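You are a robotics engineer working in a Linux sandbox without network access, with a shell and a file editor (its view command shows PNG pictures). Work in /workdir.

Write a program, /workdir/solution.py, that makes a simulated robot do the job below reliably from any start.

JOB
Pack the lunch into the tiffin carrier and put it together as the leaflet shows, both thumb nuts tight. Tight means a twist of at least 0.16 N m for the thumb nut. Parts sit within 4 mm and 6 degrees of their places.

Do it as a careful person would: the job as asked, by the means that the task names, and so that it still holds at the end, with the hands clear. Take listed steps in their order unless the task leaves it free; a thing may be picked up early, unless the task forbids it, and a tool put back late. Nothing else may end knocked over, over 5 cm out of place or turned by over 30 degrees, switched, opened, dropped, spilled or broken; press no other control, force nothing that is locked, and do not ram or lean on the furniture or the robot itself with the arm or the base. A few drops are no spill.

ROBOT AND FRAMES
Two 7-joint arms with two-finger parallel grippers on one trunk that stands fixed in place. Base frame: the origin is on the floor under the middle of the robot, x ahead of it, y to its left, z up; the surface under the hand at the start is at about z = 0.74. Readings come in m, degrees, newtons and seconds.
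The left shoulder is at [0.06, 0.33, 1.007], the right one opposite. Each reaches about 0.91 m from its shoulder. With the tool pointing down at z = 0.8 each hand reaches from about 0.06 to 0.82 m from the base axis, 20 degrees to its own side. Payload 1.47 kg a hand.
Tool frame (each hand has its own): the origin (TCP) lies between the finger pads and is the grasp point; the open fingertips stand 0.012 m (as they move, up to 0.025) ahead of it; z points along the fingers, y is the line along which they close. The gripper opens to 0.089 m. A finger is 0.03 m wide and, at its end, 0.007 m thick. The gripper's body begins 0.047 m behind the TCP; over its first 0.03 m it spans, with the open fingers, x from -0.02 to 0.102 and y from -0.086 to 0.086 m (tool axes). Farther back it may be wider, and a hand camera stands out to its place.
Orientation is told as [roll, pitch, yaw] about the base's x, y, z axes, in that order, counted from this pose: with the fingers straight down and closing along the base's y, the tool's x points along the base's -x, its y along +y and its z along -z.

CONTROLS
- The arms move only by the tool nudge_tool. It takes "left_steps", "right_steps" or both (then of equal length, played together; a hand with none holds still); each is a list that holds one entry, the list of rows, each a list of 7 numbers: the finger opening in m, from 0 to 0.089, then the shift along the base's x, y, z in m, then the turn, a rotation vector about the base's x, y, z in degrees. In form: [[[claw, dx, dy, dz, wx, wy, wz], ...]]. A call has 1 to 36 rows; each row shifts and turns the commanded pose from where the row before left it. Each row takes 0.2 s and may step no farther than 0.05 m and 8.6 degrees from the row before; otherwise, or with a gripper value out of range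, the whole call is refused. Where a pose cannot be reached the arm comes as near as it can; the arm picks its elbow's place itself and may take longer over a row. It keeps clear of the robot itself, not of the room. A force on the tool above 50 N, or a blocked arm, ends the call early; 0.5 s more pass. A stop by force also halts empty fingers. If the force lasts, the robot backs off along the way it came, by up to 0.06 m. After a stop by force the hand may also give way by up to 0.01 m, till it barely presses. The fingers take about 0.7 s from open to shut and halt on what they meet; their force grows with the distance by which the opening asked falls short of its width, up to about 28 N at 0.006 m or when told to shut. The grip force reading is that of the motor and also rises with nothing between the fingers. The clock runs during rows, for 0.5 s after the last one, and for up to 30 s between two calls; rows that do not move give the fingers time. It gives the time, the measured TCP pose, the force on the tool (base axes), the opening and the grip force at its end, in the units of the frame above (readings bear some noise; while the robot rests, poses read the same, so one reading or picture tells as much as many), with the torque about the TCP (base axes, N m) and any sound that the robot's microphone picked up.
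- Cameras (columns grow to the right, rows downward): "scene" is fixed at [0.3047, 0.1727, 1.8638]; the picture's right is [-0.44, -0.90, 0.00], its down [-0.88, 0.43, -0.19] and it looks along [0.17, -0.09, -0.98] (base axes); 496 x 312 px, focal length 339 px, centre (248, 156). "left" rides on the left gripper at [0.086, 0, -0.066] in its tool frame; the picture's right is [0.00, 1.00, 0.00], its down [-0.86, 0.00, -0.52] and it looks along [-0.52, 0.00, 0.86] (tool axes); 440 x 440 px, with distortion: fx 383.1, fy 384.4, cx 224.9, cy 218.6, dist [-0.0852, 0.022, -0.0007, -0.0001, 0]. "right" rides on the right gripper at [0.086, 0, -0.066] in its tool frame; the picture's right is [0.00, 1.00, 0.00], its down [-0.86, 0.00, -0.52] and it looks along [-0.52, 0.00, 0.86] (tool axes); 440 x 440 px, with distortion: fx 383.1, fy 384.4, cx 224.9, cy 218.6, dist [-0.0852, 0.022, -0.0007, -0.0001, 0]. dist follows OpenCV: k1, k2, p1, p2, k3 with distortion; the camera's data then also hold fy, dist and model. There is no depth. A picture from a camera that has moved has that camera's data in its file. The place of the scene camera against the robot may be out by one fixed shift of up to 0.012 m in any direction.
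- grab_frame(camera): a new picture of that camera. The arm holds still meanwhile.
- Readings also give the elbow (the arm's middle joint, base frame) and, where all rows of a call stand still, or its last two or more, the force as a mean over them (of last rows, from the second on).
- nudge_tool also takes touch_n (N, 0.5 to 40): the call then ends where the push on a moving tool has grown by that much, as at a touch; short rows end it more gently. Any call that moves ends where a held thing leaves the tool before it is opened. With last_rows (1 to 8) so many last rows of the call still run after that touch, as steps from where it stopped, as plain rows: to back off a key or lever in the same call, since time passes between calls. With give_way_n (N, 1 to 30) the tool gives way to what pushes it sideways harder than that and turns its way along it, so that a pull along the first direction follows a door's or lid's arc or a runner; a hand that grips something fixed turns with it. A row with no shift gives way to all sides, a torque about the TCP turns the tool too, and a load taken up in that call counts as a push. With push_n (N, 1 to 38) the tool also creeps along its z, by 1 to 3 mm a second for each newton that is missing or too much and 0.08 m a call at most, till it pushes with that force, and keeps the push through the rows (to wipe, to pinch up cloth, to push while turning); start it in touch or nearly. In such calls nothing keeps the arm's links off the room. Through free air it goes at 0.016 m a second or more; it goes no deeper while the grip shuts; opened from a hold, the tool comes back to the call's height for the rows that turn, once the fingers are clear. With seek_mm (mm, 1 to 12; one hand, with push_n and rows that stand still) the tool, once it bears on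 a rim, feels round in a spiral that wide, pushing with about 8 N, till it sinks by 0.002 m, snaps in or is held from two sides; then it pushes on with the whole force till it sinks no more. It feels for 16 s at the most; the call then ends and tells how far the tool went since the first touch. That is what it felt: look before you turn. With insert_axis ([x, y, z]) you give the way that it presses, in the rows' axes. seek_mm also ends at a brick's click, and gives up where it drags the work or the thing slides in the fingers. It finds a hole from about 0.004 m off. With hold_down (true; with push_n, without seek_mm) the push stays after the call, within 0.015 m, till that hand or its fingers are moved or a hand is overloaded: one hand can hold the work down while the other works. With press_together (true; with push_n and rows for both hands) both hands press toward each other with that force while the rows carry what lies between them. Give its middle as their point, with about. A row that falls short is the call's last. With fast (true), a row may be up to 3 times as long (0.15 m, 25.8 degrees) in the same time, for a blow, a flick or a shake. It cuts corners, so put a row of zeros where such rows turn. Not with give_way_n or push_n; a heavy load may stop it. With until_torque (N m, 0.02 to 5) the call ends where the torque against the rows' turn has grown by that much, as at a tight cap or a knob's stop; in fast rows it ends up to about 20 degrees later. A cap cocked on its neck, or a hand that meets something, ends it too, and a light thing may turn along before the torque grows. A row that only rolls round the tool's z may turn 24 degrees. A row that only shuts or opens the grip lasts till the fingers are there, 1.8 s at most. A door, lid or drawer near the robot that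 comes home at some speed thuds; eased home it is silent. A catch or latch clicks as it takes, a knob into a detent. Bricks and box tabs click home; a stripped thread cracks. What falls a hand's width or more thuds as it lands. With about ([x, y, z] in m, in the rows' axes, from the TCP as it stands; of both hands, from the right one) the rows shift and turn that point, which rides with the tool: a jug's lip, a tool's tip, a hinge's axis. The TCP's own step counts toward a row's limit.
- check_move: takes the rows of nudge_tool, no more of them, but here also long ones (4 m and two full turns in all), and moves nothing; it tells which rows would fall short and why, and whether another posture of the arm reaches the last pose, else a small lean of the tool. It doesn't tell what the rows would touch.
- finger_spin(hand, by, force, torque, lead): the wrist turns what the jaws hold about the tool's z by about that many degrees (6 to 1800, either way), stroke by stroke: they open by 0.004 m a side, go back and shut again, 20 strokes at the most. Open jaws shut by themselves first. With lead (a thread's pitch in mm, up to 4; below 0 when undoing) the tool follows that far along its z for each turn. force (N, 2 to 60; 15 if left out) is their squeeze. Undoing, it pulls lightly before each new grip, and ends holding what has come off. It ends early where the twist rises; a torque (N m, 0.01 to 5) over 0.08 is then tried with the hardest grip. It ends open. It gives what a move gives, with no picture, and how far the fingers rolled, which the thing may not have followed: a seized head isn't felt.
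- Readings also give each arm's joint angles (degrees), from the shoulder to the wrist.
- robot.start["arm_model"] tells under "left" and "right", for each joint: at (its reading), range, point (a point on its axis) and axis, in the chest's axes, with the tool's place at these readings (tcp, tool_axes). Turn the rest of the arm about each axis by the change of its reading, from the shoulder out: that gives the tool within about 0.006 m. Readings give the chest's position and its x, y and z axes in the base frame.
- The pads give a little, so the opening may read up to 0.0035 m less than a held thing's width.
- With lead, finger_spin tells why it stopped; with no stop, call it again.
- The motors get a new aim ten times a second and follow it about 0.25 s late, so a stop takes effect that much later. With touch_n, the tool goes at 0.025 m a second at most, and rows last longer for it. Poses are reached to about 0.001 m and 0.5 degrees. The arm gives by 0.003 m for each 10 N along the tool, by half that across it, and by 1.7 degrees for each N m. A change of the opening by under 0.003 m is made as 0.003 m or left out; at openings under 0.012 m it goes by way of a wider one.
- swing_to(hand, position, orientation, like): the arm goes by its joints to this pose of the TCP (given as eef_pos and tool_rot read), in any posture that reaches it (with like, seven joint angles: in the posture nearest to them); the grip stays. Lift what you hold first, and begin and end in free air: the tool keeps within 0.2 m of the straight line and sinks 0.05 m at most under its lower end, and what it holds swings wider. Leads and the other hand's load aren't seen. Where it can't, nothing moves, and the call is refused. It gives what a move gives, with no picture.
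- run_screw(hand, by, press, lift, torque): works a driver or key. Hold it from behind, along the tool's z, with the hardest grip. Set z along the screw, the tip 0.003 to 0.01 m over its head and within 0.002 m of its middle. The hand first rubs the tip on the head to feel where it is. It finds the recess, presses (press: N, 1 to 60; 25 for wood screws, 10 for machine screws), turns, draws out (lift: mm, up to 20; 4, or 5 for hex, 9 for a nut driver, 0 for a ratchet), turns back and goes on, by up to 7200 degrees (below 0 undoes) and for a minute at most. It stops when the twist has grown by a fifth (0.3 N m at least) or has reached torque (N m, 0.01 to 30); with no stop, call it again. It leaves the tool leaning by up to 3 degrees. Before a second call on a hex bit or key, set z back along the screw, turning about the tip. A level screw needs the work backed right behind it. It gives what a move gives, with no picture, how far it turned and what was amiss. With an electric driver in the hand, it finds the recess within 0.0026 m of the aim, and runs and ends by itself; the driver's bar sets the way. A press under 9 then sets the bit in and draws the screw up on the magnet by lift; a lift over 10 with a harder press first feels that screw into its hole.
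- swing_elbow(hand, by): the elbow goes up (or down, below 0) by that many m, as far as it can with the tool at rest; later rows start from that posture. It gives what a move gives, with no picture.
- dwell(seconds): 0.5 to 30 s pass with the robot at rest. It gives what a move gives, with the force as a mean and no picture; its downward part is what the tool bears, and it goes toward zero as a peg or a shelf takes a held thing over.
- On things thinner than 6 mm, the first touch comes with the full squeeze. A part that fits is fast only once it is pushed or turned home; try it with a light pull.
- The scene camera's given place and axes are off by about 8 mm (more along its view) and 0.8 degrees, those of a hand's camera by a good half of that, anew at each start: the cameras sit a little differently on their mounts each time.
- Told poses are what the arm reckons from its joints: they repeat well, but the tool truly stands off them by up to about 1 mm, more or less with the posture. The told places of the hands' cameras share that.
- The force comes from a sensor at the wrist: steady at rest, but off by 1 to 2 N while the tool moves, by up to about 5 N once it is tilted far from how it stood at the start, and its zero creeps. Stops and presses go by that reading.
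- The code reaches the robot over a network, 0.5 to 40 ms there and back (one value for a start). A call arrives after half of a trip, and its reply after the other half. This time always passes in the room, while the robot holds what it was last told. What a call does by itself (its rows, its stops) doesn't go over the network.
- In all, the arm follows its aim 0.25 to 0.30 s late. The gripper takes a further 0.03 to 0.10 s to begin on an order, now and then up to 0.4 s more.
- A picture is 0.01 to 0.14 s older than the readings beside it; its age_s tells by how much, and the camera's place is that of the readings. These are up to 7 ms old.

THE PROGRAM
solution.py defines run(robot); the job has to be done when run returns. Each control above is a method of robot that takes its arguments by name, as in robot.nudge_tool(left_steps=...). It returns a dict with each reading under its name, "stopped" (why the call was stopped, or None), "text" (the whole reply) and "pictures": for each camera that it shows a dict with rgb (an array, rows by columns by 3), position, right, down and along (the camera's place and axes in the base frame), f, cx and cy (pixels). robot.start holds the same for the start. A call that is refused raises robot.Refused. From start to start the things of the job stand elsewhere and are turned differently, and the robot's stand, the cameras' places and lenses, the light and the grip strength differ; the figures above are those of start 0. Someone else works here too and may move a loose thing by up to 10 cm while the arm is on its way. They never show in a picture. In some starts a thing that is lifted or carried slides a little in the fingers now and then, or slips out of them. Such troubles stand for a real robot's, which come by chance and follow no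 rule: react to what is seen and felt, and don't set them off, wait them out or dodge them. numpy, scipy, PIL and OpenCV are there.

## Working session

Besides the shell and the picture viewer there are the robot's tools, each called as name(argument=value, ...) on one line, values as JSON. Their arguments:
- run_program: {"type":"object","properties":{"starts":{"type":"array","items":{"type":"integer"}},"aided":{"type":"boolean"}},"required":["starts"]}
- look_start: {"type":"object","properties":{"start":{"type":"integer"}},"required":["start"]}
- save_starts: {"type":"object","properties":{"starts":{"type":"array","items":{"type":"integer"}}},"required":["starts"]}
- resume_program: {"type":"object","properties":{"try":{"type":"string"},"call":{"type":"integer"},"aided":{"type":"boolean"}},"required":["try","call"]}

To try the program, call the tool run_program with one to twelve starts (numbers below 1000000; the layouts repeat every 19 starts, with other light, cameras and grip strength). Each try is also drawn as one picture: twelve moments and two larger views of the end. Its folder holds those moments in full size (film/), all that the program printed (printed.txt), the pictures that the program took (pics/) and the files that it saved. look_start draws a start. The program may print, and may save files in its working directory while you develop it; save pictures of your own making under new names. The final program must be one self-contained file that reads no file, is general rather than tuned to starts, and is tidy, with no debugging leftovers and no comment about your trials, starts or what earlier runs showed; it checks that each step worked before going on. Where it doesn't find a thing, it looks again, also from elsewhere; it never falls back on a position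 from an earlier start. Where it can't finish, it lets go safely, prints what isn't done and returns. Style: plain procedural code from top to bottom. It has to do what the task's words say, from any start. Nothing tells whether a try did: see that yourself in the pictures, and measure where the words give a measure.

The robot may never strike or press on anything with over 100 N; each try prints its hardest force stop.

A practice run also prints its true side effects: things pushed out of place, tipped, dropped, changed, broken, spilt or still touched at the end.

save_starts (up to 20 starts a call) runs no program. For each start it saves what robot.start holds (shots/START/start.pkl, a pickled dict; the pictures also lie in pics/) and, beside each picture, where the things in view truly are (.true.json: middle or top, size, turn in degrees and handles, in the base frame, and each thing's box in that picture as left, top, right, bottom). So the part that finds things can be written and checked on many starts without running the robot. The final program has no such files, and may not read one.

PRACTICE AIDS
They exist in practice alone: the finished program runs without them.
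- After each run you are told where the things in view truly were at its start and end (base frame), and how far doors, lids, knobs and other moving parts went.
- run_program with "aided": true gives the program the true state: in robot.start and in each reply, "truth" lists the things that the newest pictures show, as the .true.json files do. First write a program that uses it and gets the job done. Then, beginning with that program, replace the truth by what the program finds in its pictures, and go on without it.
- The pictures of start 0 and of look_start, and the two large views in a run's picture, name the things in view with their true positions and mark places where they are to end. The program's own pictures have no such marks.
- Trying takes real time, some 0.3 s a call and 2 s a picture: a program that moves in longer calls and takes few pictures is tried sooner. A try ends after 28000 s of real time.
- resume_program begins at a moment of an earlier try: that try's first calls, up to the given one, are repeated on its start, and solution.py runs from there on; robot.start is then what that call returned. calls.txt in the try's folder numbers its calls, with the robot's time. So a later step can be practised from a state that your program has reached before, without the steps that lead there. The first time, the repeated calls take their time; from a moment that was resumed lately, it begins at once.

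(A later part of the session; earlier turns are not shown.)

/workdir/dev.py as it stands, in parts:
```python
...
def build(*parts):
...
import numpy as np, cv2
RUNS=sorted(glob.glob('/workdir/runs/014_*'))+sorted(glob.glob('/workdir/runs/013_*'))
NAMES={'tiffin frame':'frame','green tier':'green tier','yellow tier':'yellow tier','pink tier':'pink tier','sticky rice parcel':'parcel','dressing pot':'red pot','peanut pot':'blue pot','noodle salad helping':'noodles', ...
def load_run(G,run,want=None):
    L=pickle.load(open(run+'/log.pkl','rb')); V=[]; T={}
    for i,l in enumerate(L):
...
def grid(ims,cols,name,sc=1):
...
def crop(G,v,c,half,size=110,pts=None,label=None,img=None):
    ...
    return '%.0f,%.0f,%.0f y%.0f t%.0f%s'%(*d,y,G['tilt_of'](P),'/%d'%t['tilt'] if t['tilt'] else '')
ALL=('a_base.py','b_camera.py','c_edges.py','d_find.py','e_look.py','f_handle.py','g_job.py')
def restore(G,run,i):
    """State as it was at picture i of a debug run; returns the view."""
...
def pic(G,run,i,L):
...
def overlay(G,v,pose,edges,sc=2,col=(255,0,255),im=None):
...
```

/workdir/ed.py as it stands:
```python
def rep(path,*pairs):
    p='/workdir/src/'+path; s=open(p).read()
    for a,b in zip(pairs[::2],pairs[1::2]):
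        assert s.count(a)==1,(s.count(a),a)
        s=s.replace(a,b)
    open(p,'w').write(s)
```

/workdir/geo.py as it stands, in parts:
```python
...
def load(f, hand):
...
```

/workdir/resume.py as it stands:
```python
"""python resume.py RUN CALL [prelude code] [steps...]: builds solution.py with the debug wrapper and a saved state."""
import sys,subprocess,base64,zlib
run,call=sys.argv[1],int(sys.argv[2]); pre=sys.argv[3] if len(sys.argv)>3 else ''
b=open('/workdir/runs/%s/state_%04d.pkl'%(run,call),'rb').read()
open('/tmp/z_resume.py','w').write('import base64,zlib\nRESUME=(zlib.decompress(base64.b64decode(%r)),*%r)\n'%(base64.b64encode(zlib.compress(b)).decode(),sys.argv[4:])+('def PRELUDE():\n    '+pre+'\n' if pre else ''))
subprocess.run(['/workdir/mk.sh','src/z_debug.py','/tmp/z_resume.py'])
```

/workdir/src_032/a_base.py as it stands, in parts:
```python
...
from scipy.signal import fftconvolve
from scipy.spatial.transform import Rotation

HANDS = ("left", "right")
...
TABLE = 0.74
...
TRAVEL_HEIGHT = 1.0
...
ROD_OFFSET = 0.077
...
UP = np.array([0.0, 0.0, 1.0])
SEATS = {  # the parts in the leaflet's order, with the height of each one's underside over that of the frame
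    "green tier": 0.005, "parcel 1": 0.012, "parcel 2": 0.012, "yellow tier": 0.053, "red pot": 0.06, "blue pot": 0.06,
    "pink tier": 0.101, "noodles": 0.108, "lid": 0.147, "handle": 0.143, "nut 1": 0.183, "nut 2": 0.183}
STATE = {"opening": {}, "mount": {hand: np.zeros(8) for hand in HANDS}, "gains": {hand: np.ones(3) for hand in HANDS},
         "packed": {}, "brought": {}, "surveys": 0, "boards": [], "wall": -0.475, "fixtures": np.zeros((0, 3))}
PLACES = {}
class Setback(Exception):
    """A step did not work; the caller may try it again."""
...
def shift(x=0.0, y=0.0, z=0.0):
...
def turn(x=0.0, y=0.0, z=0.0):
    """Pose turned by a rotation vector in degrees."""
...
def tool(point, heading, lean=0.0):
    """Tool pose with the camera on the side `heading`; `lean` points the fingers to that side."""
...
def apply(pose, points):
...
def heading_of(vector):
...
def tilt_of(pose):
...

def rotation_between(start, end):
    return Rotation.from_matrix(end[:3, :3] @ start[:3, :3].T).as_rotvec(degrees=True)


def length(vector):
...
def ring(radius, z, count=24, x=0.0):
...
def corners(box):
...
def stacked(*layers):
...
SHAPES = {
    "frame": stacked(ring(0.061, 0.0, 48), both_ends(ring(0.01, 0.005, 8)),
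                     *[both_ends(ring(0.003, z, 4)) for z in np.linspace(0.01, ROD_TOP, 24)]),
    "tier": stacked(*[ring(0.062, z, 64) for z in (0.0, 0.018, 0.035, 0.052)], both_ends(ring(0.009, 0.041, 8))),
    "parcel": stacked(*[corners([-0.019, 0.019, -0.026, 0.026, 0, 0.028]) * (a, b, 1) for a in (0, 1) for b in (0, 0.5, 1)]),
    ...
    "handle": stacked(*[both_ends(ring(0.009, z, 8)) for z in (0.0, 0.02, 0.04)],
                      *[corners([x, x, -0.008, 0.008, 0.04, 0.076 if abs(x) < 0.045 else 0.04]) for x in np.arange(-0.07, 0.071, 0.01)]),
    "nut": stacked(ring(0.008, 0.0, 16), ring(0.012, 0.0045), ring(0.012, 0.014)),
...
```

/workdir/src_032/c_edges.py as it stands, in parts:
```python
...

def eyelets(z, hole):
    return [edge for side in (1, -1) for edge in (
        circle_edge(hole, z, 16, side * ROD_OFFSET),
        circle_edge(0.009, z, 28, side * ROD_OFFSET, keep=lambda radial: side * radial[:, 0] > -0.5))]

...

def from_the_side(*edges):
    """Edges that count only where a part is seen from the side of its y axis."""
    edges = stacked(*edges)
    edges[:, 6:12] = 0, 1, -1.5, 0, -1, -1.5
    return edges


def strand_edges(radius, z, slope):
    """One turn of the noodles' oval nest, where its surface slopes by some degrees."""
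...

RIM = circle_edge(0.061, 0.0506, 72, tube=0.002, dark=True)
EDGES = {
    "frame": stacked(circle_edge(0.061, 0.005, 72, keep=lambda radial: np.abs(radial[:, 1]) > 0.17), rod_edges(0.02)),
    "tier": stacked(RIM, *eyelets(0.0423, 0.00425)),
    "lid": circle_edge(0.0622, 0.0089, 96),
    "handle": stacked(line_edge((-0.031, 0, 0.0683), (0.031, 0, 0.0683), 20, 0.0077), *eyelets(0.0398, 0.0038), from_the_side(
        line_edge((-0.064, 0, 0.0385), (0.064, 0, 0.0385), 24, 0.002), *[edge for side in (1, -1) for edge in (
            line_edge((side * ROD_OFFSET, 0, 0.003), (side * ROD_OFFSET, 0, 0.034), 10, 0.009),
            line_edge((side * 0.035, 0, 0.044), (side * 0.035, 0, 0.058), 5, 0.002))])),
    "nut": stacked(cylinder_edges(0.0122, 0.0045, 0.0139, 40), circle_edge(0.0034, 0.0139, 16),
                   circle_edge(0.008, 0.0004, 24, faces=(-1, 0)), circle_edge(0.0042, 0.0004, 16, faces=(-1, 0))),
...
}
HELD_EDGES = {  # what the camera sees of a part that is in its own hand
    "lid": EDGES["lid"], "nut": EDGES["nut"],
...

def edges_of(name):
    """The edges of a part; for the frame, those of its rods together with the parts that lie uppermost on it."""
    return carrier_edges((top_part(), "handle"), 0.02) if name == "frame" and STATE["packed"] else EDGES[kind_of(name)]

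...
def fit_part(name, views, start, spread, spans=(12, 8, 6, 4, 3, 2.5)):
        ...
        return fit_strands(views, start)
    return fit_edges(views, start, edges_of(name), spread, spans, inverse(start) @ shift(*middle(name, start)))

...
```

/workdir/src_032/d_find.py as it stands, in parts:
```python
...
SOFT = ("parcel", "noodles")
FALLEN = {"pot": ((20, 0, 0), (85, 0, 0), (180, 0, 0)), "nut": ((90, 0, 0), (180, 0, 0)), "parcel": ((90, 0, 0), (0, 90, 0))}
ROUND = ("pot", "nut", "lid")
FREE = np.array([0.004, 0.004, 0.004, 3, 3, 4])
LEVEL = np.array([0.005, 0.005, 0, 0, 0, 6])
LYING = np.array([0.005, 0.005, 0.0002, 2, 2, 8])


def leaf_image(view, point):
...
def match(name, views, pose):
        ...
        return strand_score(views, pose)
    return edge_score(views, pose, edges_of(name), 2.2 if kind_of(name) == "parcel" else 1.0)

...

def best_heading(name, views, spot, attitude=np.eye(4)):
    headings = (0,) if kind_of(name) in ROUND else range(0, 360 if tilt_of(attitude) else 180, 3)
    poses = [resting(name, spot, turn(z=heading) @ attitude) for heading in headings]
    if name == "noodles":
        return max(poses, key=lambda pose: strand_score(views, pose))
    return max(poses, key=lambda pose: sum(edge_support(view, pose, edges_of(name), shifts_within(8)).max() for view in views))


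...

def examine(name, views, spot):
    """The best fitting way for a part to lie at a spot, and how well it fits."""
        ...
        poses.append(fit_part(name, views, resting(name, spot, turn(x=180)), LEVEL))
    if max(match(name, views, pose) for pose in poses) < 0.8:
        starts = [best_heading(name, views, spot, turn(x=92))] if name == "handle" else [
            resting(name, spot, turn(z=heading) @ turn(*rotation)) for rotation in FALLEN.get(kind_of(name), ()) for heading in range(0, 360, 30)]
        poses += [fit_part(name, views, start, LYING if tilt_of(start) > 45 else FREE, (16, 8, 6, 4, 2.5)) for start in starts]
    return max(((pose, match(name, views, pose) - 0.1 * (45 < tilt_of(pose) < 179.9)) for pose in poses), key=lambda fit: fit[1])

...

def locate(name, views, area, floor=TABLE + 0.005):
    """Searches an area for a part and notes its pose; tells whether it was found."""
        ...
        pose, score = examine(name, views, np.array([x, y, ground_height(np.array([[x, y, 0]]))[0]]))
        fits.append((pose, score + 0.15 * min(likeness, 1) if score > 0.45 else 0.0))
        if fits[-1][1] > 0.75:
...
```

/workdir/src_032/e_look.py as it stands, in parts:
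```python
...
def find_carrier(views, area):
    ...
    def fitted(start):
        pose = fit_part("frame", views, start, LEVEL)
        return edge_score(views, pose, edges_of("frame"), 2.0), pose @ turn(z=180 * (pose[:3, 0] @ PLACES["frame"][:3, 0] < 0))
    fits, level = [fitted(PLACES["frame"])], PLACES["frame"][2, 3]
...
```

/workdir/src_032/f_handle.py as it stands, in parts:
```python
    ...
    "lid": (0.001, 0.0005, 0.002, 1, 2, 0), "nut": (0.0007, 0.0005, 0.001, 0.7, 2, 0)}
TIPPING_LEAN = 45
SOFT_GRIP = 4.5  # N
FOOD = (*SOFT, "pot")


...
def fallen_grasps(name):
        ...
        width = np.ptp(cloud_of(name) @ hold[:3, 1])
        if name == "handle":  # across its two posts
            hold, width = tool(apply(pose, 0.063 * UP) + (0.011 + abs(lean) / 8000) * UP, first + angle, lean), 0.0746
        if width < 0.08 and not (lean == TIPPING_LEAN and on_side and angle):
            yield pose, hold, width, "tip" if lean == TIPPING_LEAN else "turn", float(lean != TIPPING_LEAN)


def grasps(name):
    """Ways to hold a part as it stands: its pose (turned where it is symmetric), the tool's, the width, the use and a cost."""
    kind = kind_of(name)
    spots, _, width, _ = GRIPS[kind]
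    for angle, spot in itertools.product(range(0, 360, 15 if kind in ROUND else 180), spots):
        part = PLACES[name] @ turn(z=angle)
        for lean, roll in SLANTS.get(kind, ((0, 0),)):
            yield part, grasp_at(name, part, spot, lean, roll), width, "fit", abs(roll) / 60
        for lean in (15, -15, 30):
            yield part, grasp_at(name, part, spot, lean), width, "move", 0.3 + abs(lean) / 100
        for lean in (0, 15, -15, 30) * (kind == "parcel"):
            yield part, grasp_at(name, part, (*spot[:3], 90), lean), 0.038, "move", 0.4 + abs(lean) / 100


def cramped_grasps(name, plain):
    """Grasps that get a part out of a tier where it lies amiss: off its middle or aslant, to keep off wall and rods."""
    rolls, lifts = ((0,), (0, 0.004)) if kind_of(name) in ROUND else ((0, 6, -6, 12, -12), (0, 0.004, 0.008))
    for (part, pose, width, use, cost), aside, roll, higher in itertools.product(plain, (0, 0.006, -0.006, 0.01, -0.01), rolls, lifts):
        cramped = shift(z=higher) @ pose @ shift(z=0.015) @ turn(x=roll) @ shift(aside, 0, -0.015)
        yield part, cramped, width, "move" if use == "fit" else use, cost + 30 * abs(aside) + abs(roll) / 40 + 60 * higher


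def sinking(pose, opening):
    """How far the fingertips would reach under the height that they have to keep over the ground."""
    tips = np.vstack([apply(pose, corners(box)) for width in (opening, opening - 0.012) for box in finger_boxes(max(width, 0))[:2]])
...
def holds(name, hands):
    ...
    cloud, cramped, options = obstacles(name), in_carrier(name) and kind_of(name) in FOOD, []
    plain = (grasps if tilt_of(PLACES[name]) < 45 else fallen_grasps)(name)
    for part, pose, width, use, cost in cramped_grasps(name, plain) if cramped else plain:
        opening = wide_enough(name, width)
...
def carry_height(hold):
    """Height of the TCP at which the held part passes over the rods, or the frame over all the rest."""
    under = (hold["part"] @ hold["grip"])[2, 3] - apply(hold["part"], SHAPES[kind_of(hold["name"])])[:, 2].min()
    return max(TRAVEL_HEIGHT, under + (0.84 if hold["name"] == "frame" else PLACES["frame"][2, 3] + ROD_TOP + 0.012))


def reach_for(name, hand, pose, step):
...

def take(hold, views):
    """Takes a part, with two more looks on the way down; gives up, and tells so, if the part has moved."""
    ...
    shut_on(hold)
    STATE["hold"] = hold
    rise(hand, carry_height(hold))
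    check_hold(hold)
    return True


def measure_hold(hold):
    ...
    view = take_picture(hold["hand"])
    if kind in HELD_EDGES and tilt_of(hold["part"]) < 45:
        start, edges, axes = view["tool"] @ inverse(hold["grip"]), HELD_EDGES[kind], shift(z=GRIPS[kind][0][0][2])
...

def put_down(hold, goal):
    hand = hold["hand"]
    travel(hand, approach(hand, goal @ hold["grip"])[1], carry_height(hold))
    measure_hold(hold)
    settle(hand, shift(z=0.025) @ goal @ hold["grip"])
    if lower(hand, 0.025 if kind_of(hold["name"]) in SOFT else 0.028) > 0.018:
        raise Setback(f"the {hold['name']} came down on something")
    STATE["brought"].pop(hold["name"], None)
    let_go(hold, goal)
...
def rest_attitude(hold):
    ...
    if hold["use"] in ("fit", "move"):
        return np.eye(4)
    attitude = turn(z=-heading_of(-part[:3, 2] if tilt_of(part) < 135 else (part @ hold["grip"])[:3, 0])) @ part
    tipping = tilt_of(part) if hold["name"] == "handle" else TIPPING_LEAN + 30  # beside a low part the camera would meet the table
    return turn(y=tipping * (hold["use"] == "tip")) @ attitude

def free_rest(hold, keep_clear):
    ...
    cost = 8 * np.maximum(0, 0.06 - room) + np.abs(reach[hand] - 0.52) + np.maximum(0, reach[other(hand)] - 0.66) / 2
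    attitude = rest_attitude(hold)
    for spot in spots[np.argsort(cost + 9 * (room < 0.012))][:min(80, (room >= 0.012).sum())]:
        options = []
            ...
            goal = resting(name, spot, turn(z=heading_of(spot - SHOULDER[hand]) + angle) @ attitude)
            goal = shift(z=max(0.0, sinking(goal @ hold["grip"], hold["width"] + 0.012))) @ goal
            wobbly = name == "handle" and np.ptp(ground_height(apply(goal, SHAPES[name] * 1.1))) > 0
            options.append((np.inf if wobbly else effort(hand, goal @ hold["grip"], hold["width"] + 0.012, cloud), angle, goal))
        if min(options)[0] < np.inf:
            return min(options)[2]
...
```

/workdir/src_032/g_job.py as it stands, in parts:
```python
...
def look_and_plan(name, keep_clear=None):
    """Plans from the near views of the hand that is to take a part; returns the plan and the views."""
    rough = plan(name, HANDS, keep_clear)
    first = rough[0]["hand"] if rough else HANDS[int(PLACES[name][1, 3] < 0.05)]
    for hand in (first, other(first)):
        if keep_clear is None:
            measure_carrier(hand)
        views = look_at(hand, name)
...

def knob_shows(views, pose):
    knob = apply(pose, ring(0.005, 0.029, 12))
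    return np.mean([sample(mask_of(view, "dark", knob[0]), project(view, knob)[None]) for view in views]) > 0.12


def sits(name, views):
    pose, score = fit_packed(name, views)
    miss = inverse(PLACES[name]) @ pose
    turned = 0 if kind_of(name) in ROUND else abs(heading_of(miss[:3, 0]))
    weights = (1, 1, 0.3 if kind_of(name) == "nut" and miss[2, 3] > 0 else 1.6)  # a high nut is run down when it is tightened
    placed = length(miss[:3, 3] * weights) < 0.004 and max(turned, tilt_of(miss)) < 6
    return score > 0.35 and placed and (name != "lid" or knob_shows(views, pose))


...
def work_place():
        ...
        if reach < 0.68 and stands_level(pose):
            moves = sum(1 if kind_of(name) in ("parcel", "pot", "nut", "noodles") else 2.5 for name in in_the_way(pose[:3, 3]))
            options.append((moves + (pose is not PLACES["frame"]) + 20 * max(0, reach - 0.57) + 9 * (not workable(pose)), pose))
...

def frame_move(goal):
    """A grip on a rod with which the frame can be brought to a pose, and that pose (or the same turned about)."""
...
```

```bash
cd /workdir && python - <<'E'
from ed import rep
rep('c_edges.py',
'''def eyelets(z, hole):
    return [edge for side in (1, -1) for edge in (
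        circle_edge(hole, z, 16, side * ROD_OFFSET),
        circle_edge(0.009, z, 28, side * ROD_OFFSET, keep=lambda radial: side * radial[:, 0] > -0.5))]''',
'''def eyelets(z, hole, face=1):
    return [edge for side in (1, -1) for edge in (
        circle_edge(hole, z, 16, side * ROD_OFFSET, (face, 0)),
        circle_edge(0.009, z, 28, side * ROD_OFFSET, (face, 0), keep=lambda radial: side * radial[:, 0] > -0.5))]''',
'''def from_the_side(*edges):
    """Edges that count only where a part is seen from the side of its y axis."""
    edges = stacked(*edges)
    edges[:, 6:12] = 0, 1, -1.5, 0, -1, -1.5
    return edges


''','',
'''    "handle": stacked(line_edge((-0.031, 0, 0.0683), (0.031, 0, 0.0683), 20, 0.0077), *eyelets(0.0398, 0.0038), from_the_side(
        line_edge((-0.064, 0, 0.0385), (0.064, 0, 0.0385), 24, 0.002), *[edge for side in (1, -1) for edge in (
            line_edge((side * ROD_OFFSET, 0, 0.003), (side * ROD_OFFSET, 0, 0.034), 10, 0.009),
            line_edge((side * 0.035, 0, 0.044), (side * 0.035, 0, 0.058), 5, 0.002))])),
''','''    "handle": stacked(BAR, *eyelets(0.0398, 0.0038)),
''',
'''RIM = circle_edge(0.061, 0.0506, 72, tube=0.002, dark=True)
''','''RIM = circle_edge(0.061, 0.0506, 72, tube=0.002, dark=True)
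BAR = line_edge((-0.031, 0, 0.0683), (0.031, 0, 0.0683), 20, 0.0077)
''',
'''HELD_EDGES = {''','''FALLEN_EDGES = {  # what shows of a part that has fallen over, where that is something else
    "tier": stacked(EDGES["tier"], *eyelets(0.036, 0.0044, -1), circle_edge(0.0625, 0.052, 48, faces=(0, 1)),
                    circle_edge(0.0625, 0.0042, 120, faces=(-1, 1)), circle_edge(0.0562, 0.0, 36, faces=(-1, 0)),
                    line_edge((0, 0, 0.006), (0, 0, 0.05), 12, 0.0625)),
    "handle": stacked(BAR, *[line_edge((-0.066, 0.006, z), (0.066, 0.006, z), 28) for z in (0.0362, 0.04)],
                      *[line_edge((x, 0.0053, 0.043), (x, 0.0053, 0.07), 8) for x in (-0.0374, -0.0344, 0.0344, 0.0374)],
                      *[cylinder_edges(0.009, 0.0007, 0.0407, 16) + np.eye(14)[0] * x for x in (ROD_OFFSET, -ROD_OFFSET)]),
}
HELD_EDGES = {''',
'''def edges_of(name):
    """The edges of a part; for the frame, those of its rods together with the parts that lie uppermost on it."""
    return carrier_edges((top_part(), "handle"), 0.02) if name == "frame" and STATE["packed"] else EDGES[kind_of(name)]''',
'''def edges_of(name, pose):
    """The edges of a part; for the frame, those of its rods together with the parts that lie uppermost on it."""
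    if name == "frame" and STATE["packed"]:
        return carrier_edges((top_part(), "handle"), 0.02)
    return (FALLEN_EDGES if fallen(pose) and kind_of(name) in FALLEN_EDGES else EDGES)[kind_of(name)]''',
'fit_edges(views, start, edges_of(name), spread','fit_edges(views, start, edges_of(name, start), spread')
rep('a_base.py','''def rotation_between(''','''def fallen(pose):
    return tilt_of(pose) > 45


def rotation_between(''')
rep('d_find.py',
'''FALLEN = {"pot": ((20, 0, 0), (85, 0, 0), (180, 0, 0)), "nut": ((90, 0, 0), (180, 0, 0)), "parcel": ((90, 0, 0), (0, 90, 0))}''',
'''FALLEN = {"pot": ((20, 0), (85, 0), (180, 0)), "nut": ((90, 0), (180, 0)), "parcel": ((20, 0), (0, 20), (90, 0), (0, 90)),
          "tier": ((22, 0), (90, 0), (165, 0)), "lid": ((20, 0),)}''',
'''LYING = np.array([0.005, 0.005, 0.0002, 2, 2, 8])
''','''LYING = np.array([0.005, 0.005, 0.0002, 2, 2, 8])
ANYHOW = np.array([0.01, 0.01, 0.006, 8, 8, 8])
''',
'edge_score(views, pose, edges_of(name), 2.2','edge_score(views, pose, edges_of(name, pose), 2.2',
'''def best_heading(name, views, spot, attitude=np.eye(4)):
    headings = (0,) if kind_of(name) in ROUND else range(0, 360 if tilt_of(attitude) else 180, 3)
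    poses = [resting(name, spot, turn(z=heading) @ attitude) for heading in headings]
    if name == "noodles":
        return max(poses, key=lambda pose: strand_score(views, pose))
    return max(poses, key=lambda pose: sum(edge_support(view, pose, edges_of(name), shifts_within(8)).max() for view in views))
''','''def likeliest(name, views, poses):
    """The pose that suits the pictures best, though it may be some pixels off."""
    if name == "noodles":
        return max(poses, key=lambda pose: strand_score(views, pose))
    return max(poses, key=lambda pose: sum(edge_support(view, pose, edges_of(name, pose), shifts_within(8)).max() for view in views))


def best_heading(name, views, spot, attitude=np.eye(4)):
    headings = (0,) if kind_of(name) in ROUND else range(0, 360 if tilt_of(attitude) else 180, 3)
    return likeliest(name, views, [resting(name, spot, turn(z=heading) @ attitude) for heading in headings])
''',
'''def examine(name, views, spot):''','''def fit_fallen(name, views, spot):
    """Fits of the ways in which a part may lie after a fall; a large one may also lean on something."""
    kind = kind_of(name)
    starts = [resting(name, spot, turn(z=heading) @ turn(*rotation)) for rotation in FALLEN.get(kind, ()) for heading in range(0, 360, 30)]
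    if kind in SMALL:
        return [fit_part(name, views, start, LYING if fallen(start) else FREE, (16, 8, 6, 4, 2.5)) for start in starts]
    if kind == "handle":
        starts = [shift(z=higher) for higher in (0, 0.007, 0.014, 0.025)] @ best_heading(name, views, spot, turn(x=92))
    poses = [fit_part(name, views, start, ANYHOW, (36, 14, 9, 6, 4, 2.5)[kind == "handle":]) for start in starts]
    poses = sorted(poses, key=lambda pose: match(name, views, pose))[-3:]
    if kind == "tier":
        poses = [likeliest(name, views, [pose @ turn(z=angle) for angle in range(0, 180, 3)]) for pose in poses]
    return [fit_part(name, views, pose, FREE, (6, 4, 3, 2.5)) for pose in poses]


def examine(name, views, spot):''',
'''    if max(match(name, views, pose) for pose in poses) < 0.8:
        starts = [best_heading(name, views, spot, turn(x=92))] if name == "handle" else [
            resting(name, spot, turn(z=heading) @ turn(*rotation)) for rotation in FALLEN.get(kind_of(name), ()) for heading in range(0, 360, 30)]
        poses += [fit_part(name, views, start, LYING if tilt_of(start) > 45 else FREE, (16, 8, 6, 4, 2.5)) for start in starts]
''','''    if max(match(name, views, pose) for pose in poses) < (0.8 if kind_of(name) in SMALL else 0.6):
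        poses += fit_fallen(name, views, spot)
''',
'''ROUND = ("pot", "nut", "lid")
''','''ROUND = ("pot", "nut", "lid")
SMALL = ("parcel", "pot", "nut", "noodles")
''',
'''def locate(name, views, area, floor=TABLE + 0.005):''','''def knob_shows(views, pose):
    knob = apply(pose, ring(0.005, 0.029, 12))
    return np.mean([sample(mask_of(view, "dark", knob[0]), project(view, knob)[None]) for view in views]) > 0.12


def genuine(name, views, pose):
    """False for a fit that has caught on a like part, or for a lid's that has caught on a tier's rim."""
    if name == "lid":
        return knob_shows(prepared(name, views, pose[:3, 3]), pose)
    return all(length((PLACES[other] - pose)[:3, 3]) > 0.012 for other in PLACES if other != name and kind_of(other) == kind_of(name))


def locate(name, views, area, floor=TABLE + 0.005):''',
'if score > 0.45 else 0.0))','if score > 0.45 and genuine(name, views, pose) else 0.0))')
rep('e_look.py','edges_of("frame"), 2.0)','edges_of("frame", pose), 2.0)')
rep('g_job.py','edges_of("frame"), 2.0)','edges_of("frame", pose), 2.0)',
'''def knob_shows(views, pose):
    knob = apply(pose, ring(0.005, 0.029, 12))
    return np.mean([sample(mask_of(view, "dark", knob[0]), project(view, knob)[None]) for view in views]) > 0.12


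''','','kind_of(name) in ("parcel", "pot", "nut", "noodles") else','kind_of(name) in SMALL else')
E
cat t_reg.py; cat t_sur.py; cat > t36.py <<'E'
"""t36.py RUN name i0-i1 ...: locate a part in the given pictures."""
from dev import *
G=build(*ALL); globals().update({k:v for k,v in G.items() if k not in('grid',)}); run='/workdir/runs/'+sys.argv[1]; n=sys.argv[2]
L=pickle.load(open(run+'/log.pkl','rb')); ims=[]
for r in sys.argv[3:]:
    a,b=map(int,r.split('-')); restore(G,run,b); V=[pic(G,run,i,L) for i in range(a,b+1)]; t=time.time()
    c=middle(n,PLACES[n]) if n in PLACES else None
    ok=locate(n,V,TABLE_AREA) if b-a>3 else locate(n,V,area_round(c,.14),ground_height(c[None])[0])
    P=PLACES[n]; c=middle(n,P); W=prepared(n,V,c); ts=[(t['centre'],t['yaw'],t['tilt']) for v in V for t in v['truth'] or [] if NAMES.get(t['name'])==sort_of(n)]
    print(r,V[0]['tag'],ok,c.round(4),'y%.0f t%.0f m%.2f'%(heading_of(P[:3,0]),tilt_of(P),match(n,W,P)),min(ts,key=lambda t:length(c-t[0]),default=''),'%.1fs'%(time.time()-t))
    ims+=[crop(G,v,c,0.1 if kind_of(n) not in SMALL else .05,300,img=overlay(G,v,P,edges_of(n,P),1),label=str(v['i'])) for v in W[:2]]
grid(ims,6,'a')
E
python t36.py 032_start52 handle 146-147 148-160 170-171 188-189 172-184 212-213 218-219; python t36.py 032_start44 "pink tier" 113-125
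```

```text
"""Regression of near looks against the truth: python t_reg.py [name filter] [srcdir]"""
from dev import *
import dev
flt=sys.argv[1] if len(sys.argv)>1 else ''
G={}; d=sys.argv[2] if len(sys.argv)>2 else 'src'; exec(''.join(open(d+'/'+p).read() for p in ALL[:5]),G); globals().update({k:v for k,v in G.items() if not k.startswith('__') and k not in('grid',)})
R={}
for run in sorted(glob.glob('runs/01[67]_*')+glob.glob('runs/02[3-9]_*')+glob.glob('runs/0[3-9]?_*')):
    if not os.path.exists(run+'/log.pkl'): continue
    L=pickle.load(open(run+'/log.pkl','rb')); seen=[]
    for i,l in enumerate(L):
        if not l['truth'] or not l['tag'].startswith('look '+flt) and not (l['tag'].startswith('look') and flt in l['tag']) or (i+1<len(L) and L[i+1]['tag']==l['tag']): continue
        n=l['tag'][5:]; idx=[j for j in (i-2,i-1,i) if L[j]['tag']==l['tag']][-3 if n=='frame' else -2:]
        s,p=pickle.loads(l['state']); STATE.update(s); PLACES.clear(); PLACES.update(p); c=middle(n,p[n])
        T=[t for j in idx for t in L[j]['truth'] if NAMES.get(t['name'])==sort_of(n)]
        if not T: continue
        t=min(T,key=lambda t:length(c-t['centre'])); key=(n,tuple(t['centre']))
        if length(c-t['centre'])>.05 or seen.count(key)>=2: continue
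        seen.append(key); V=[pic(G,run,j,L) for j in idx]
        ok=locate(n,V,area_round(c,.14),ground_height(c[None])[0]); P=PLACES[n]; e=(middle(n,P)-t['centre'])*1e3
        y=0 if kind_of(n) in ROUND or t['tilt']>45 else (heading_of(P[:3,0])-t['yaw']+90)%180-90
        m=match(n,prepared(n,V,c),P); dt=abs(tilt_of(P)-t['tilt'])
        if kind_of(n)=='parcel': dt=min(dt,abs(180-tilt_of(P)-t['tilt']))
        R.setdefault(kind_of(n),[]).append((length(e[:2]),abs(y),m))
        if not ok or length(e)>3 or abs(y)>4 or dt>8: print(run[5:],i,n,ok,e.round(1),'y%.0f t%.0f/%d m%.2f'%(y,tilt_of(P),t['tilt'],m),flush=True)
for k,r in R.items(): r=np.array(r); print(k,len(r),'xy',np.percentile(r[:,0],[50,95]).round(1),'yaw',np.percentile(r[:,1],[50,95]).round(1),'m',np.percentile(r[:,2],[0,5,50]).round(2))
"""Regression of surveys against the truth: python t_sur.py PART NPARTS [glob]"""
from dev import *
G=build(*ALL[:5]); globals().update({k:v for k,v in G.items() if not k.startswith('__') and k not in('grid',)}); G['look_closer']=lambda *a:False
jobs=[]
for run in sorted(sum([glob.glob('runs/'+g) for g in (sys.argv[3:] or ['01[67]_*','023_*'])],[])):
    if not os.path.exists(run+'/log.pkl'): continue
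    L=pickle.load(open(run+'/log.pkl','rb')); starts=[i for i,l in enumerate(L) if l['tag']=='survey' and (i==0 or L[i-1]['tag']!='survey') and i+14<len(L)]
    jobs+=[(run,L,i) for i in (starts[:1] if not run.startswith('runs/023') else starts[:5])]
for run,L,i in jobs[int(sys.argv[1])::int(sys.argv[2])]:
    j=next(k for k in range(i+13,len(L)) if L[k]['tag'] not in('cal','survey')); s,p=pickle.loads(L[j]['state']); STATE.update(s); PLACES.clear(); PLACES.update({k:v for k,v in p.items() if k in s['packed'] or k=='frame' and s['packed']})
    V=[pic(G,run,k,L) for k in range(i,i+13)]; T=[t for v in V for t in v['truth']]; find_loose_parts(V); o=[]
    for n in SEARCH_ORDER:
        if n in s['packed'] or n=='frame' and s['packed']: continue
        if n not in PLACES: o.append(n+' missing'); continue
        c=middle(n,PLACES[n]); t=min([t for t in T if NAMES.get(t['name'])==sort_of(n)] or [None],key=lambda t:t and length(c-t['centre']))
        if t is None: o.append(n+' phantom'); continue
        y=0 if kind_of(n) in ROUND or t['tilt']>45 else (heading_of(PLACES[n][:3,0])-t['yaw']+90)%180-90
        if length(c-t['centre'])>.005 or abs(y)>6 or abs(tilt_of(PLACES[n])-t['tilt'])>12: o.append('%s %s y%.0f t%.0f/%d'%(n,((c-t['centre'])*1e3).round(),y,tilt_of(PLACES[n]),t['tilt']))
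    print(run[5:],i,*o,flush=True)
146-147 look handle True [ 0.6952 -0.2336  0.7558] y79 t101 m0.85 ([0.696, -0.234, 0.755], 79.0, 102) 0.5s
148-160 survey True [ 0.695  -0.2337  0.7552] y79 t101 m0.85 ([0.696, -0.234, 0.755], 79.0, 102) 2.4s
170-171 look handle True [ 0.6951 -0.2334  0.7559] y79 t102 m0.86 ([0.696, -0.234, 0.755], 79.0, 102) 0.5s
188-189 look handle True [ 0.6953 -0.2337  0.7563] y79 t102 m0.87 ([0.696, -0.234, 0.755], 79.0, 102) 0.5s
172-184 survey True [ 0.6951 -0.2337  0.7548] y79 t100 m0.87 ([0.696, -0.234, 0.755], 79.0, 102) 2.4s
212-213 look handle True [ 0.6952 -0.2336  0.7561] y79 t102 m0.89 ([0.696, -0.234, 0.755], 79.0, 102) 0.6s
218-219 look handle True [ 0.6953 -0.2338  0.7556] y79 t102 m0.90 ([0.696, -0.234, 0.755], 79.0, 102) 0.5s
113-125 survey True [0.6803 0.0041 0.7657] y-107 t179 m0.89  6.0s
```

```bash
cd /workdir && python - <<'E'
from ed import rep
rep('a_base.py','from scipy.spatial.transform import Rotation','from scipy.spatial import ConvexHull\nfrom scipy.spatial.transform import Rotation',
'''corners([x, x, -0.008, 0.008, 0.04, 0.076 if abs(x) < 0.045 else 0.04]) for x in np.arange(-0.07, 0.071, 0.01)''',
'''corners([x, x, -0.007, 0.007, 0.036, 0.076 if abs(x) < 0.04 else 0.04]) for x in 0.0094 * np.arange(-7, 8)''')
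rep('f_handle.py',
'''TIPPING_LEAN = 45
''','''TIPPING_LEAN = 45
HANGING_LENGTH = 0.163  # of a tier under the ear by which it is held
LAYING_ARC = np.radians(np.linspace(80, 36, 8))  # how steep the line from the table to that ear is while the tier is laid over
''',
'''        if name == "handle":  # across its two posts
            hold, width = tool(apply(pose, 0.063 * UP) + (0.011 + abs(lean) / 8000) * UP, first + angle, lean), 0.0746
        if width < 0.08 and not (lean == TIPPING_LEAN and on_side and angle):
            yield pose, hold, width, "tip" if lean == TIPPING_LEAN else "turn", float(lean != TIPPING_LEAN)
''','''        if width < 0.08 and not (lean == TIPPING_LEAN and on_side and angle):
            yield pose, hold, width, "tip" if lean == TIPPING_LEAN else "turn", float(lean != TIPPING_LEAN)


def fallen_handle_grasps(name):
    """The handle is tipped up held across its posts; to bring it where that can be done, its bars or a sleeve serve too."""
    pose = PLACES[name]
    foot = heading_of(-pose[:3, 2])
    yield pose, tool(apply(pose, 0.063 * UP) + 0.0166 * UP, foot, TIPPING_LEAN), 0.0748, "tip", 0.0
    spots = ((0, 0.06, 0, 0.0748), (0, 0.056, 90, 0.04), (ROD_OFFSET, 0.017, 0, 0.018), (-ROD_OFFSET, 0.017, 0, 0.018))
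    for (x, z, heading, width), angle, lean in itertools.product(spots, (0, 180), (0, 15, -15)):
        hold = tool(apply(pose, np.array([x, 0, z])), foot + heading + angle, lean) @ shift(z=0.005 - abs(lean) / 4000 - fingertip(width))
        yield pose, hold, width, "turn", 1 + 5 * abs(x) + abs(lean) / 50


def ear_grip(slant, heading):
    """A grip across a tier's ear; the fingers point at the tier's middle, or with a slant of 90 the way that it is open."""
    return shift(ROD_OFFSET, 0, 0.039) @ turn(y=90 + slant) @ tool((-0.005, 0, 0.017), heading)


def fallen_tier_grasps(name):
    """Held across an ear, a tier swings down between the fingers and hangs there."""
    for angle, slant, heading in itertools.product((0, 180), range(90, -1, -15), (0, 180)):
        part = PLACES[name] @ turn(z=angle)
        hold = part @ ear_grip(slant, heading)
        if tilt_of(hold) > 115:
            yield part, hold, 0.0175, "hang", (180 - tilt_of(hold)) / 100 - part[2, 0]
''',
'''    plain = (grasps if tilt_of(PLACES[name]) < 45 else fallen_grasps)(name)
''','''    after_fall = {"handle": fallen_handle_grasps, "tier": fallen_tier_grasps}.get(kind_of(name), fallen_grasps)
    plain = after_fall(name) if fallen(PLACES[name]) else grasps(name)
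''',
'''[:, 2].min()
    return max(TRAVEL_HEIGHT, under +''','''[:, 2].min()
    if hold["use"] == "hang":
        under = HANGING_LENGTH + 0.017
    return max(TRAVEL_HEIGHT, under +''',
'''def take(hold, views):''','''def way_out(name):
    """The shortest level shift that brings a part out from under its neighbours without pushing them."""
    own, cloud = cloud_of(name), obstacles(name)
    cloud = cloud[(cloud[:, 2] > own[:, 2].min() + 0.004) & (distance_to(cloud, own) < 0.12)]
    sides, low = ConvexHull(own[:, :2]).equations, cloud[:, 2] < own[:, 2].max()

    def overlap(points, way):
        return -((points[:, :2] - way[:2]) @ sides[:, :2].T + sides[:, 2]).max(axis=1).min(initial=1.0)
    if in_carrier(name) or tilt_of(PLACES[name]) > 10 or overlap(cloud, np.zeros(3)) < -0.001:
        return np.zeros(3)
    allowed = max(0.0, overlap(cloud[low], np.zeros(3))) + 0.001
    ways = (way for distance in np.arange(1, 20) * 0.006 for way in ring(distance, 0.003, 36) if overlap(cloud, way) < -0.005)
    return next((way for way in ways if all(overlap(cloud[low], step) < allowed for step in np.linspace(0, way, 12))), np.zeros(3))


def take(hold, views):''',
'''    STATE["hold"] = hold
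    rise(hand, carry_height(hold))
''','''    STATE["hold"] = hold
    way = HANGING_LENGTH * UP if hold["use"] == "hang" else way_out(name)
    for step in (way * UP, way) if way.any() else ():
        move(hand, shift(*step) @ grasp, step=0.008)
    rise(hand, carry_height(hold))
''',
'if kind in HELD_EDGES and tilt_of(hold["part"]) < 45:','if kind in HELD_EDGES and not fallen(hold["part"]):',
'''def put_down(hold, goal):
    hand = hold["hand"]
    travel(hand, approach(hand, goal @ hold["grip"])[1], carry_height(hold))
    measure_hold(hold)
    settle(hand, shift(z=0.025) @ goal @ hold["grip"])
    if lower(hand, 0.025 if kind_of(hold["name"]) in SOFT else 0.028) > 0.018:
        raise Setback(f"the {hold['name']} came down on something")
''','''def landing(hold, goal):
    """The tool's poses from where a part touches the ground to where it is let go; a hanging tier is laid over in an arc."""
    if hold["use"] != "hang":
        return [goal @ hold["grip"]]
    end = goal @ ear_grip(-18, 180 * (hold["grip"][1, 1] > 0))
    arc = apply(turn(z=heading_of(goal[:3, 0])), HANGING_LENGTH * np.c_[np.cos(LAYING_ARC), 0 * LAYING_ARC, np.sin(LAYING_ARC)])
    return [shift(*point) @ end for point in arc - arc[-1]]


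def put_down(hold, goal):
    hand = hold["hand"]
    travel(hand, approach(hand, landing(hold, goal)[0])[1], carry_height(hold))
    measure_hold(hold)
    first, *rest = landing(hold, goal)
    settle(hand, shift(z=0.025) @ first)
    lower(hand, 0.05 if rest else 0.025 if kind_of(hold["name"]) in SOFT else 0.029)
    higher = tool_pose(hand)[2, 3] - first[2, 3]
    if higher > 0.016:
        raise Setback(f"the {hold['name']} came down on something")
    for index, pose in enumerate(rest, 1):
        move(hand, shift(z=higher * (1 - (index / len(rest)) ** 3)) @ pose, step=0.006)
''',
'''        return np.eye(4)
    attitude = turn(z''','''        return np.eye(4)
    if hold["use"] == "hang":
        return turn(y=-25)
    attitude = turn(z''',
'''            goal = shift(z=max(0.0, sinking(goal @ hold["grip"], hold["width"] + 0.012))) @ goal
            wobbly = name == "handle" and np.ptp(ground_height(apply(goal, SHAPES[name] * 1.1))) > 0
            options.append((np.inf if wobbly else effort(hand, goal @ hold["grip"], hold["width"] + 0.012, cloud), angle, goal))
''','''            goal = shift(z=max(0.0, sinking(landing(hold, goal)[-1], opening))) @ goal
            wobbly = name == "handle" and np.ptp(ground_height(apply(goal, SHAPES[name] * 1.1))) > 0
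            options.append((np.inf if wobbly else max(effort(hand, pose, opening, cloud) for pose in landing(hold, goal)[::7]), angle, goal))
''',
'''    attitude = rest_attitude(hold)
''','''    attitude, opening = rest_attitude(hold), hold["width"] + 0.012
''')
rep('g_job.py',
'''    rough = plan(name, HANDS, keep_clear)
''','''    rough = plan(name, HANDS, keep_clear)
    if not rough and keep_clear is None:
        clear_round(name)
        rough = plan(name, HANDS)
''',
'''def frame_move(goal):''','''def clear_round(name):
    """Sets aside the nearest loose part beside a part that can be taken."""
    own, spot = cloud_of(name), middle(name, PLACES[name])
    near = sorted((distance_to(cloud_of(other), own).min(), other) for other in SEATS if other != name and other not in STATE["packed"])
    for distance, neighbour in near:
        if distance < 0.06 and plan(neighbour, HANDS, spot):
            hold, _, rest, views = look_and_plan(neighbour, spot)
            if take(hold, views):
                put_down(hold, rest)
            return


def frame_move(goal):''')
E
cat > t37.py <<'E'
"""t37.py RUN name i0-i1: locate, then plan."""
from dev import *
G=build(*ALL); globals().update({k:v for k,v in G.items() if k not in('grid',)}); run='/workdir/runs/'+sys.argv[1]; n=sys.argv[2]
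L=pickle.load(open(run+'/log.pkl','rb'))
a,b=map(int,sys.argv[3].split('-')); restore(G,run,b); V=[pic(G,run,i,L) for i in range(a,b+1)]; G['look_closer']=lambda *a:False
if b-a>3: find_loose_parts(V)
else: locate(n,V,area_round(PLACES[n][:3,3],.14),.745)
print('way',way_out(n))
for k in range(4):
    t=time.time(); H=holds(n,HANDS); print([(h['hand'],h['use'],round(float(h['cost']),2),round(float(h['width']),3)) for h in H[:6]])
    p=plan(n,HANDS)
    if not p: print('none'); break
    h,seat,rest=p; print(h['hand'],h['use'],'lean %.0f'%(180-tilt_of(h['part']@h['grip'])),'seat' if seat is not None else (rest[:3,3].round(3),'y%.0f t%.0f'%(heading_of(rest[:3,0]),tilt_of(rest)),posture(h['hand'],landing(h,rest)[-1])[0].round()),'%.1fs'%(time.time()-t))
    if seat is not None: break
    PLACES[n]=rest if fallen(rest) else shift(*rest[:2,3],ground_height(rest[None,:3,3])[0])@turn(z=heading_of(rest[:3,0]))
E
python t37.py 032_start44 "pink tier" 113-125;python t37.py 032_start52 handle 148-160; ./lg.sh 032_start52 692 790
```

```text
way [0. 0. 0.]
[('left', 'hang', 0.26, 0.018), ('left', 'hang', 0.27, 0.018), ('left', 'hang', 0.55, 0.018), ('left', 'hang', 0.56, 0.018)]
left hang lean 1 (array([0.578, 0.311, 0.776]), 'y86 t25', array([-23.,  33.,   0.,  98.,   0.,  75.,  53.])) 0.2s
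[('left', 'fit', 0.06, 0.006), ('left', 'fit', 0.07, 0.006), ('left', 'fit', 0.12, 0.006), ('left', 'fit', 0.13, 0.006), ('left', 'move', 0.52, 0.006), ('left', 'move', 0.53, 0.006)]
left fit lean 0 seat 0.1s
way [0. 0. 0.]
[('right', 'turn', 1.22, 0.04), ('right', 'turn', 1.27, 0.04), ('right', 'turn', 1.4, 0.018), ('right', 'turn', 1.55, 0.04), ('right', 'turn', 1.58, 0.04), ('right', 'turn', 1.65, 0.04)]
right turn lean 0 (array([ 0.631, -0.225,  0.772]), 'y-79 t101', array([ 10.,  26.,   0., 115.,   0.,  39.,  90.])) 0.2s
[('right', 'tip', 0.04, 0.075), ('right', 'turn', 1.0, 0.075), ('right', 'turn', 1.1, 0.04), ('right', 'turn', 1.1, 0.04), ('right', 'turn', 1.32, 0.075), ('right', 'turn', 1.32, 0.075)]
right tip lean 45 (array([ 0.56 , -0.238,  0.75 ]), 'y-171 t0', array([-13.,  37.,   0., 106.,   0.,  68.,  53.])) 0.2s
[('right', 'fit', 0.0, 0.015), ('right', 'fit', 0.22, 0.015), ('right', 'fit', 0.22, 0.015), ('right', 'fit', 0.44, 0.015), ('right', 'fit', 0.44, 0.015), ('right', 'move', 0.47, 0.015)]
right fit lean 0 seat 0.0s
692 confirm noodles m1.05 fit [-1.2 -0.7 0. ] -1 t0 seat [-0.1 1.1 0. ] y0.3 t0/0
707 look right lid at [0.542 -0.294 0.764] err [-0.2 0.3 0.5] y0.0 t0/0
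715 near lid False 131 m0.00 d0.0
715 take right lid fit False c0.00 at [0.542 -0.294 0.764] err [-0.2 0.4 0.5] y0.0 t0/0 gap 0.0389 0.0
733 look right lid at [0.598 -0.231 0.764] err [-0.3 0.2 0.5] y0.0 t0/0
741 near lid True 138 m0.65 d0.6
755 take right lid fit True c0.01 at [0.598 -0.231 0.764] err [-0.3 0.2 0.5] y0.0 t0/0 gap 0.0207 27.7
758 held 139 moved [-0.1 -0.6 -0.6] [-0.2 1.5 -0. ] m0.95 [-0. 0.7 -1.1] y0.0 t1/1
769 lower 26.9 left 2.2 z 0.9255
784 confirm lid m0.96 fit [-0.7 -0.7 -0.2] -0 t0 seat [-0.5 0.8 0.5] y0.0 t0/0
```

```bash
cd /workdir && python - <<'E'
from ed import rep
rep('f_handle.py','''    attitude = turn(z=-heading_of(-part[:3, 2] if tilt_of(part) < 135 else (part @ hold["grip"])[:3, 0])) @ part
    tipping = tilt_of(part) if hold["name"] == "handle" else TIPPING_LEAN + 30  # beside a low part the camera would meet the table
''','''    if hold["name"] == "handle":
        return turn(z=-90) @ turn(x=92 * (hold["use"] == "turn"))
    attitude = turn(z=-heading_of(-part[:3, 2] if tilt_of(part) < 135 else (part @ hold["grip"])[:3, 0])) @ part
    tipping = TIPPING_LEAN + 30  # any farther, and the camera would meet the table
''')
E
cat > t38.py <<'E'
from dev import *
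G=build(*ALL); globals().update({k:v for k,v in G.items() if k not in('grid',)})
for run in sorted(glob.glob('runs/032_*')+glob.glob('runs/029_*')):
    L=pickle.load(open(run+'/log.pkl','rb')); restore(G,run,40)
    for i,l in enumerate(L):
        if l['tag'].startswith('hover') and L[i-1]['tag']==l['tag']:
            s,p=pickle.loads(l['state']); STATE.update(s); PLACES.clear(); PLACES.update(p); n=l['tag'][6:]; w=way_out(n)
            if w.any(): print(run,i,n,w.round(3),[o for o in PLACES if o!=n and distance_to(cloud_of(o),cloud_of(n)).min()<.02])
E
python t38.py; python resume.py 032_start44 591 "free_hands(); take_stock(); persist(install,'pink tier')"; echo "def _run(robot): pass" >> solution.py
```

```text
runs/032_start52 138 lid [-0.021  0.012  0.003] ['handle']
1981 solution.py
```

resume_program(try="032_start44", call=630, aided=true)

```text
start 44: the program crashed; ended at 1381 s after 432 calls; force stops 0; side effects: none; picture: runs/034_start44/film.png
truly, at the start (base frame, m): tiffin frame middle [0.673, 0.101, 0.838], turned -78.0 degrees; green tier middle [0.558, 0.462, 0.776], turned 179.0 degrees; yellow tier middle [0.554, 0.308, 0.776], turned 179.0 degrees; pink tier middle [0.761, 0.47, 0.776], turned 154.0 degrees; sticky rice parcel middle [0.543, -0.412, 0.754], turned -5.0 degrees; dressing pot middle [0.694, -0.131, 0.765], turned 109.0 degrees; sticky rice parcel middle [0.466, 0.094, 0.754], turned 152.0 degrees; peanut pot middle [0.63, -0.385, 0.755], turned -99.0 degrees; noodle salad helping middle [0.62, -0.115, 0.765], turned 90.0 degrees; tiffin lid middle [0.66, -0.28, 0.764], turned 90.0 degrees; carrying handle middle [0.765, -0.18, 0.788], turned 90.0 degrees; thumb nut middle [0.458, -0.148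, 0.747], turned -156.0 degrees; thumb nut middle [0.477, -0.349, 0.752], turned 88.0 degrees; lunch board middle [0.64, -0.21, 0.745], turned -90.0 degrees
truly, at the end (base frame, m): tiffin frame middle [0.545, 0.034, 0.838], turned -78.0 degrees; green tier middle [0.545, 0.034, 0.771], turned 102.0 degrees; yellow tier middle [0.544, 0.035, 0.819], turned 102.0 degrees; pink tier middle [0.546, 0.032, 0.869], turned -77.0 degrees; tiffin lid middle [0.66, -0.28, 0.764], turned 90.0 degrees; carrying handle middle [0.765, -0.18, 0.788], turned 90.0 degrees; thumb nut middle [0.458, -0.148, 0.747], turned -156.0 degrees; lunch board middle [0.64, -0.21, 0.745], turned -90.0 degrees
54 Setback: the carrier is not where it was.
108 Setback: the carrier is not where it was.
162 Setback: the carrier is not where it was.
216 Setback: the carrier is not where it was.
270 Setback: the carrier is not where it was.
324 Setback: the carrier is not where it was.
378 Setback: the carrier is not where it was.
432 Setback: the carrier is not where it was.
Traceback (most recent call last):
  File "solution.py", line 1974, in run
    if PRELUDE: STATE.update(robot=robot,reading=robot.start,hold=None); STATE['opening']={h:gap(h) for h in HANDS}; PRELUDE()
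                                                                                                                     ~~~~~~~^^
  File "solution.py", line 1981, in PRELUDE
    free_hands(); take_stock(); persist(install,'pink tier')
                                ~~~~~~~^^^^^^^^^^^^^^^^^^^^^
  File "solution.py", line 1967, in persist
    keep(step.__name__+str(a)); return _persist(step,*a)
                                       ~~~~~~~~^^^^^^^^^
  File "solution.py", line 1854, in persist
    raise Setback(f"gave up after {attempt + 1} attempts")
<run_path>.Setback: gave up after 8 attempts
```

```bash
cd /workdir; head -20 runs/034_start44/dbg.txt | cut -c1-150; sed -n 626,640p runs/034_start44/calls.txt | cut -c1-200;  sed -n 626,633p runs/033_start44/calls.txt | cut -c1-200; python - <<'E'
from dev import *
run='/workdir/runs/034_start44'
grid([cv2.imread(run+'/d%03d.png'%i)[...,::-1] for i in (3,12,13,14,15)],5,'a',0.8)
E
```

```text
  44  837s   wall -0.582 missing []
  44  837s == install('pink tier',)
  54  868s ** Setback: the carrier is not where it was.
  98  910s   wall -0.582 missing []
 108  941s ** Setback: the carrier is not where it was.
 152  982s   wall -0.582 missing []
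 162 1015s ** Setback: the carrier is not where it was.
 206 1056s   wall -0.582 missing []
 216 1086s ** Setback: the carrier is not where it was.
 260 1125s   wall -0.582 missing []
 270 1157s ** Setback: the carrier is not where it was.
 314 1197s   wall -0.582 missing []
 324 1228s ** Setback: the carrier is not where it was.
 368 1272s   wall -0.582 missing []
 378 1307s ** Setback: the carrier is not where it was.
 422 1346s   wall -0.582 missing []
 432 1381s ** Setback: the carrier is not where it was.
626 787.8 s nudge_tool
627 788.9 s nudge_tool
628 790.2 s nudge_tool
629 791.6 s nudge_tool
630 796.0 s swing_to
631 797.1 s nudge_tool
632 798.7 s nudge_tool
633 799.6 s nudge_tool
634 800.5 s nudge_tool
635 803.4 s swing_to
636 804.9 s nudge_tool
637 804.9 s grab_frame
638 806.8 s swing_to
639 808.3 s nudge_tool
640 808.3 s grab_frame
626 787.8 s nudge_tool
627 788.9 s nudge_tool
628 790.2 s nudge_tool
629 791.6 s nudge_tool
630 794.1 s swing_to
631 795.6 s nudge_tool
632 797.3 s swing_to
633 799.0 s nudge_tool
```

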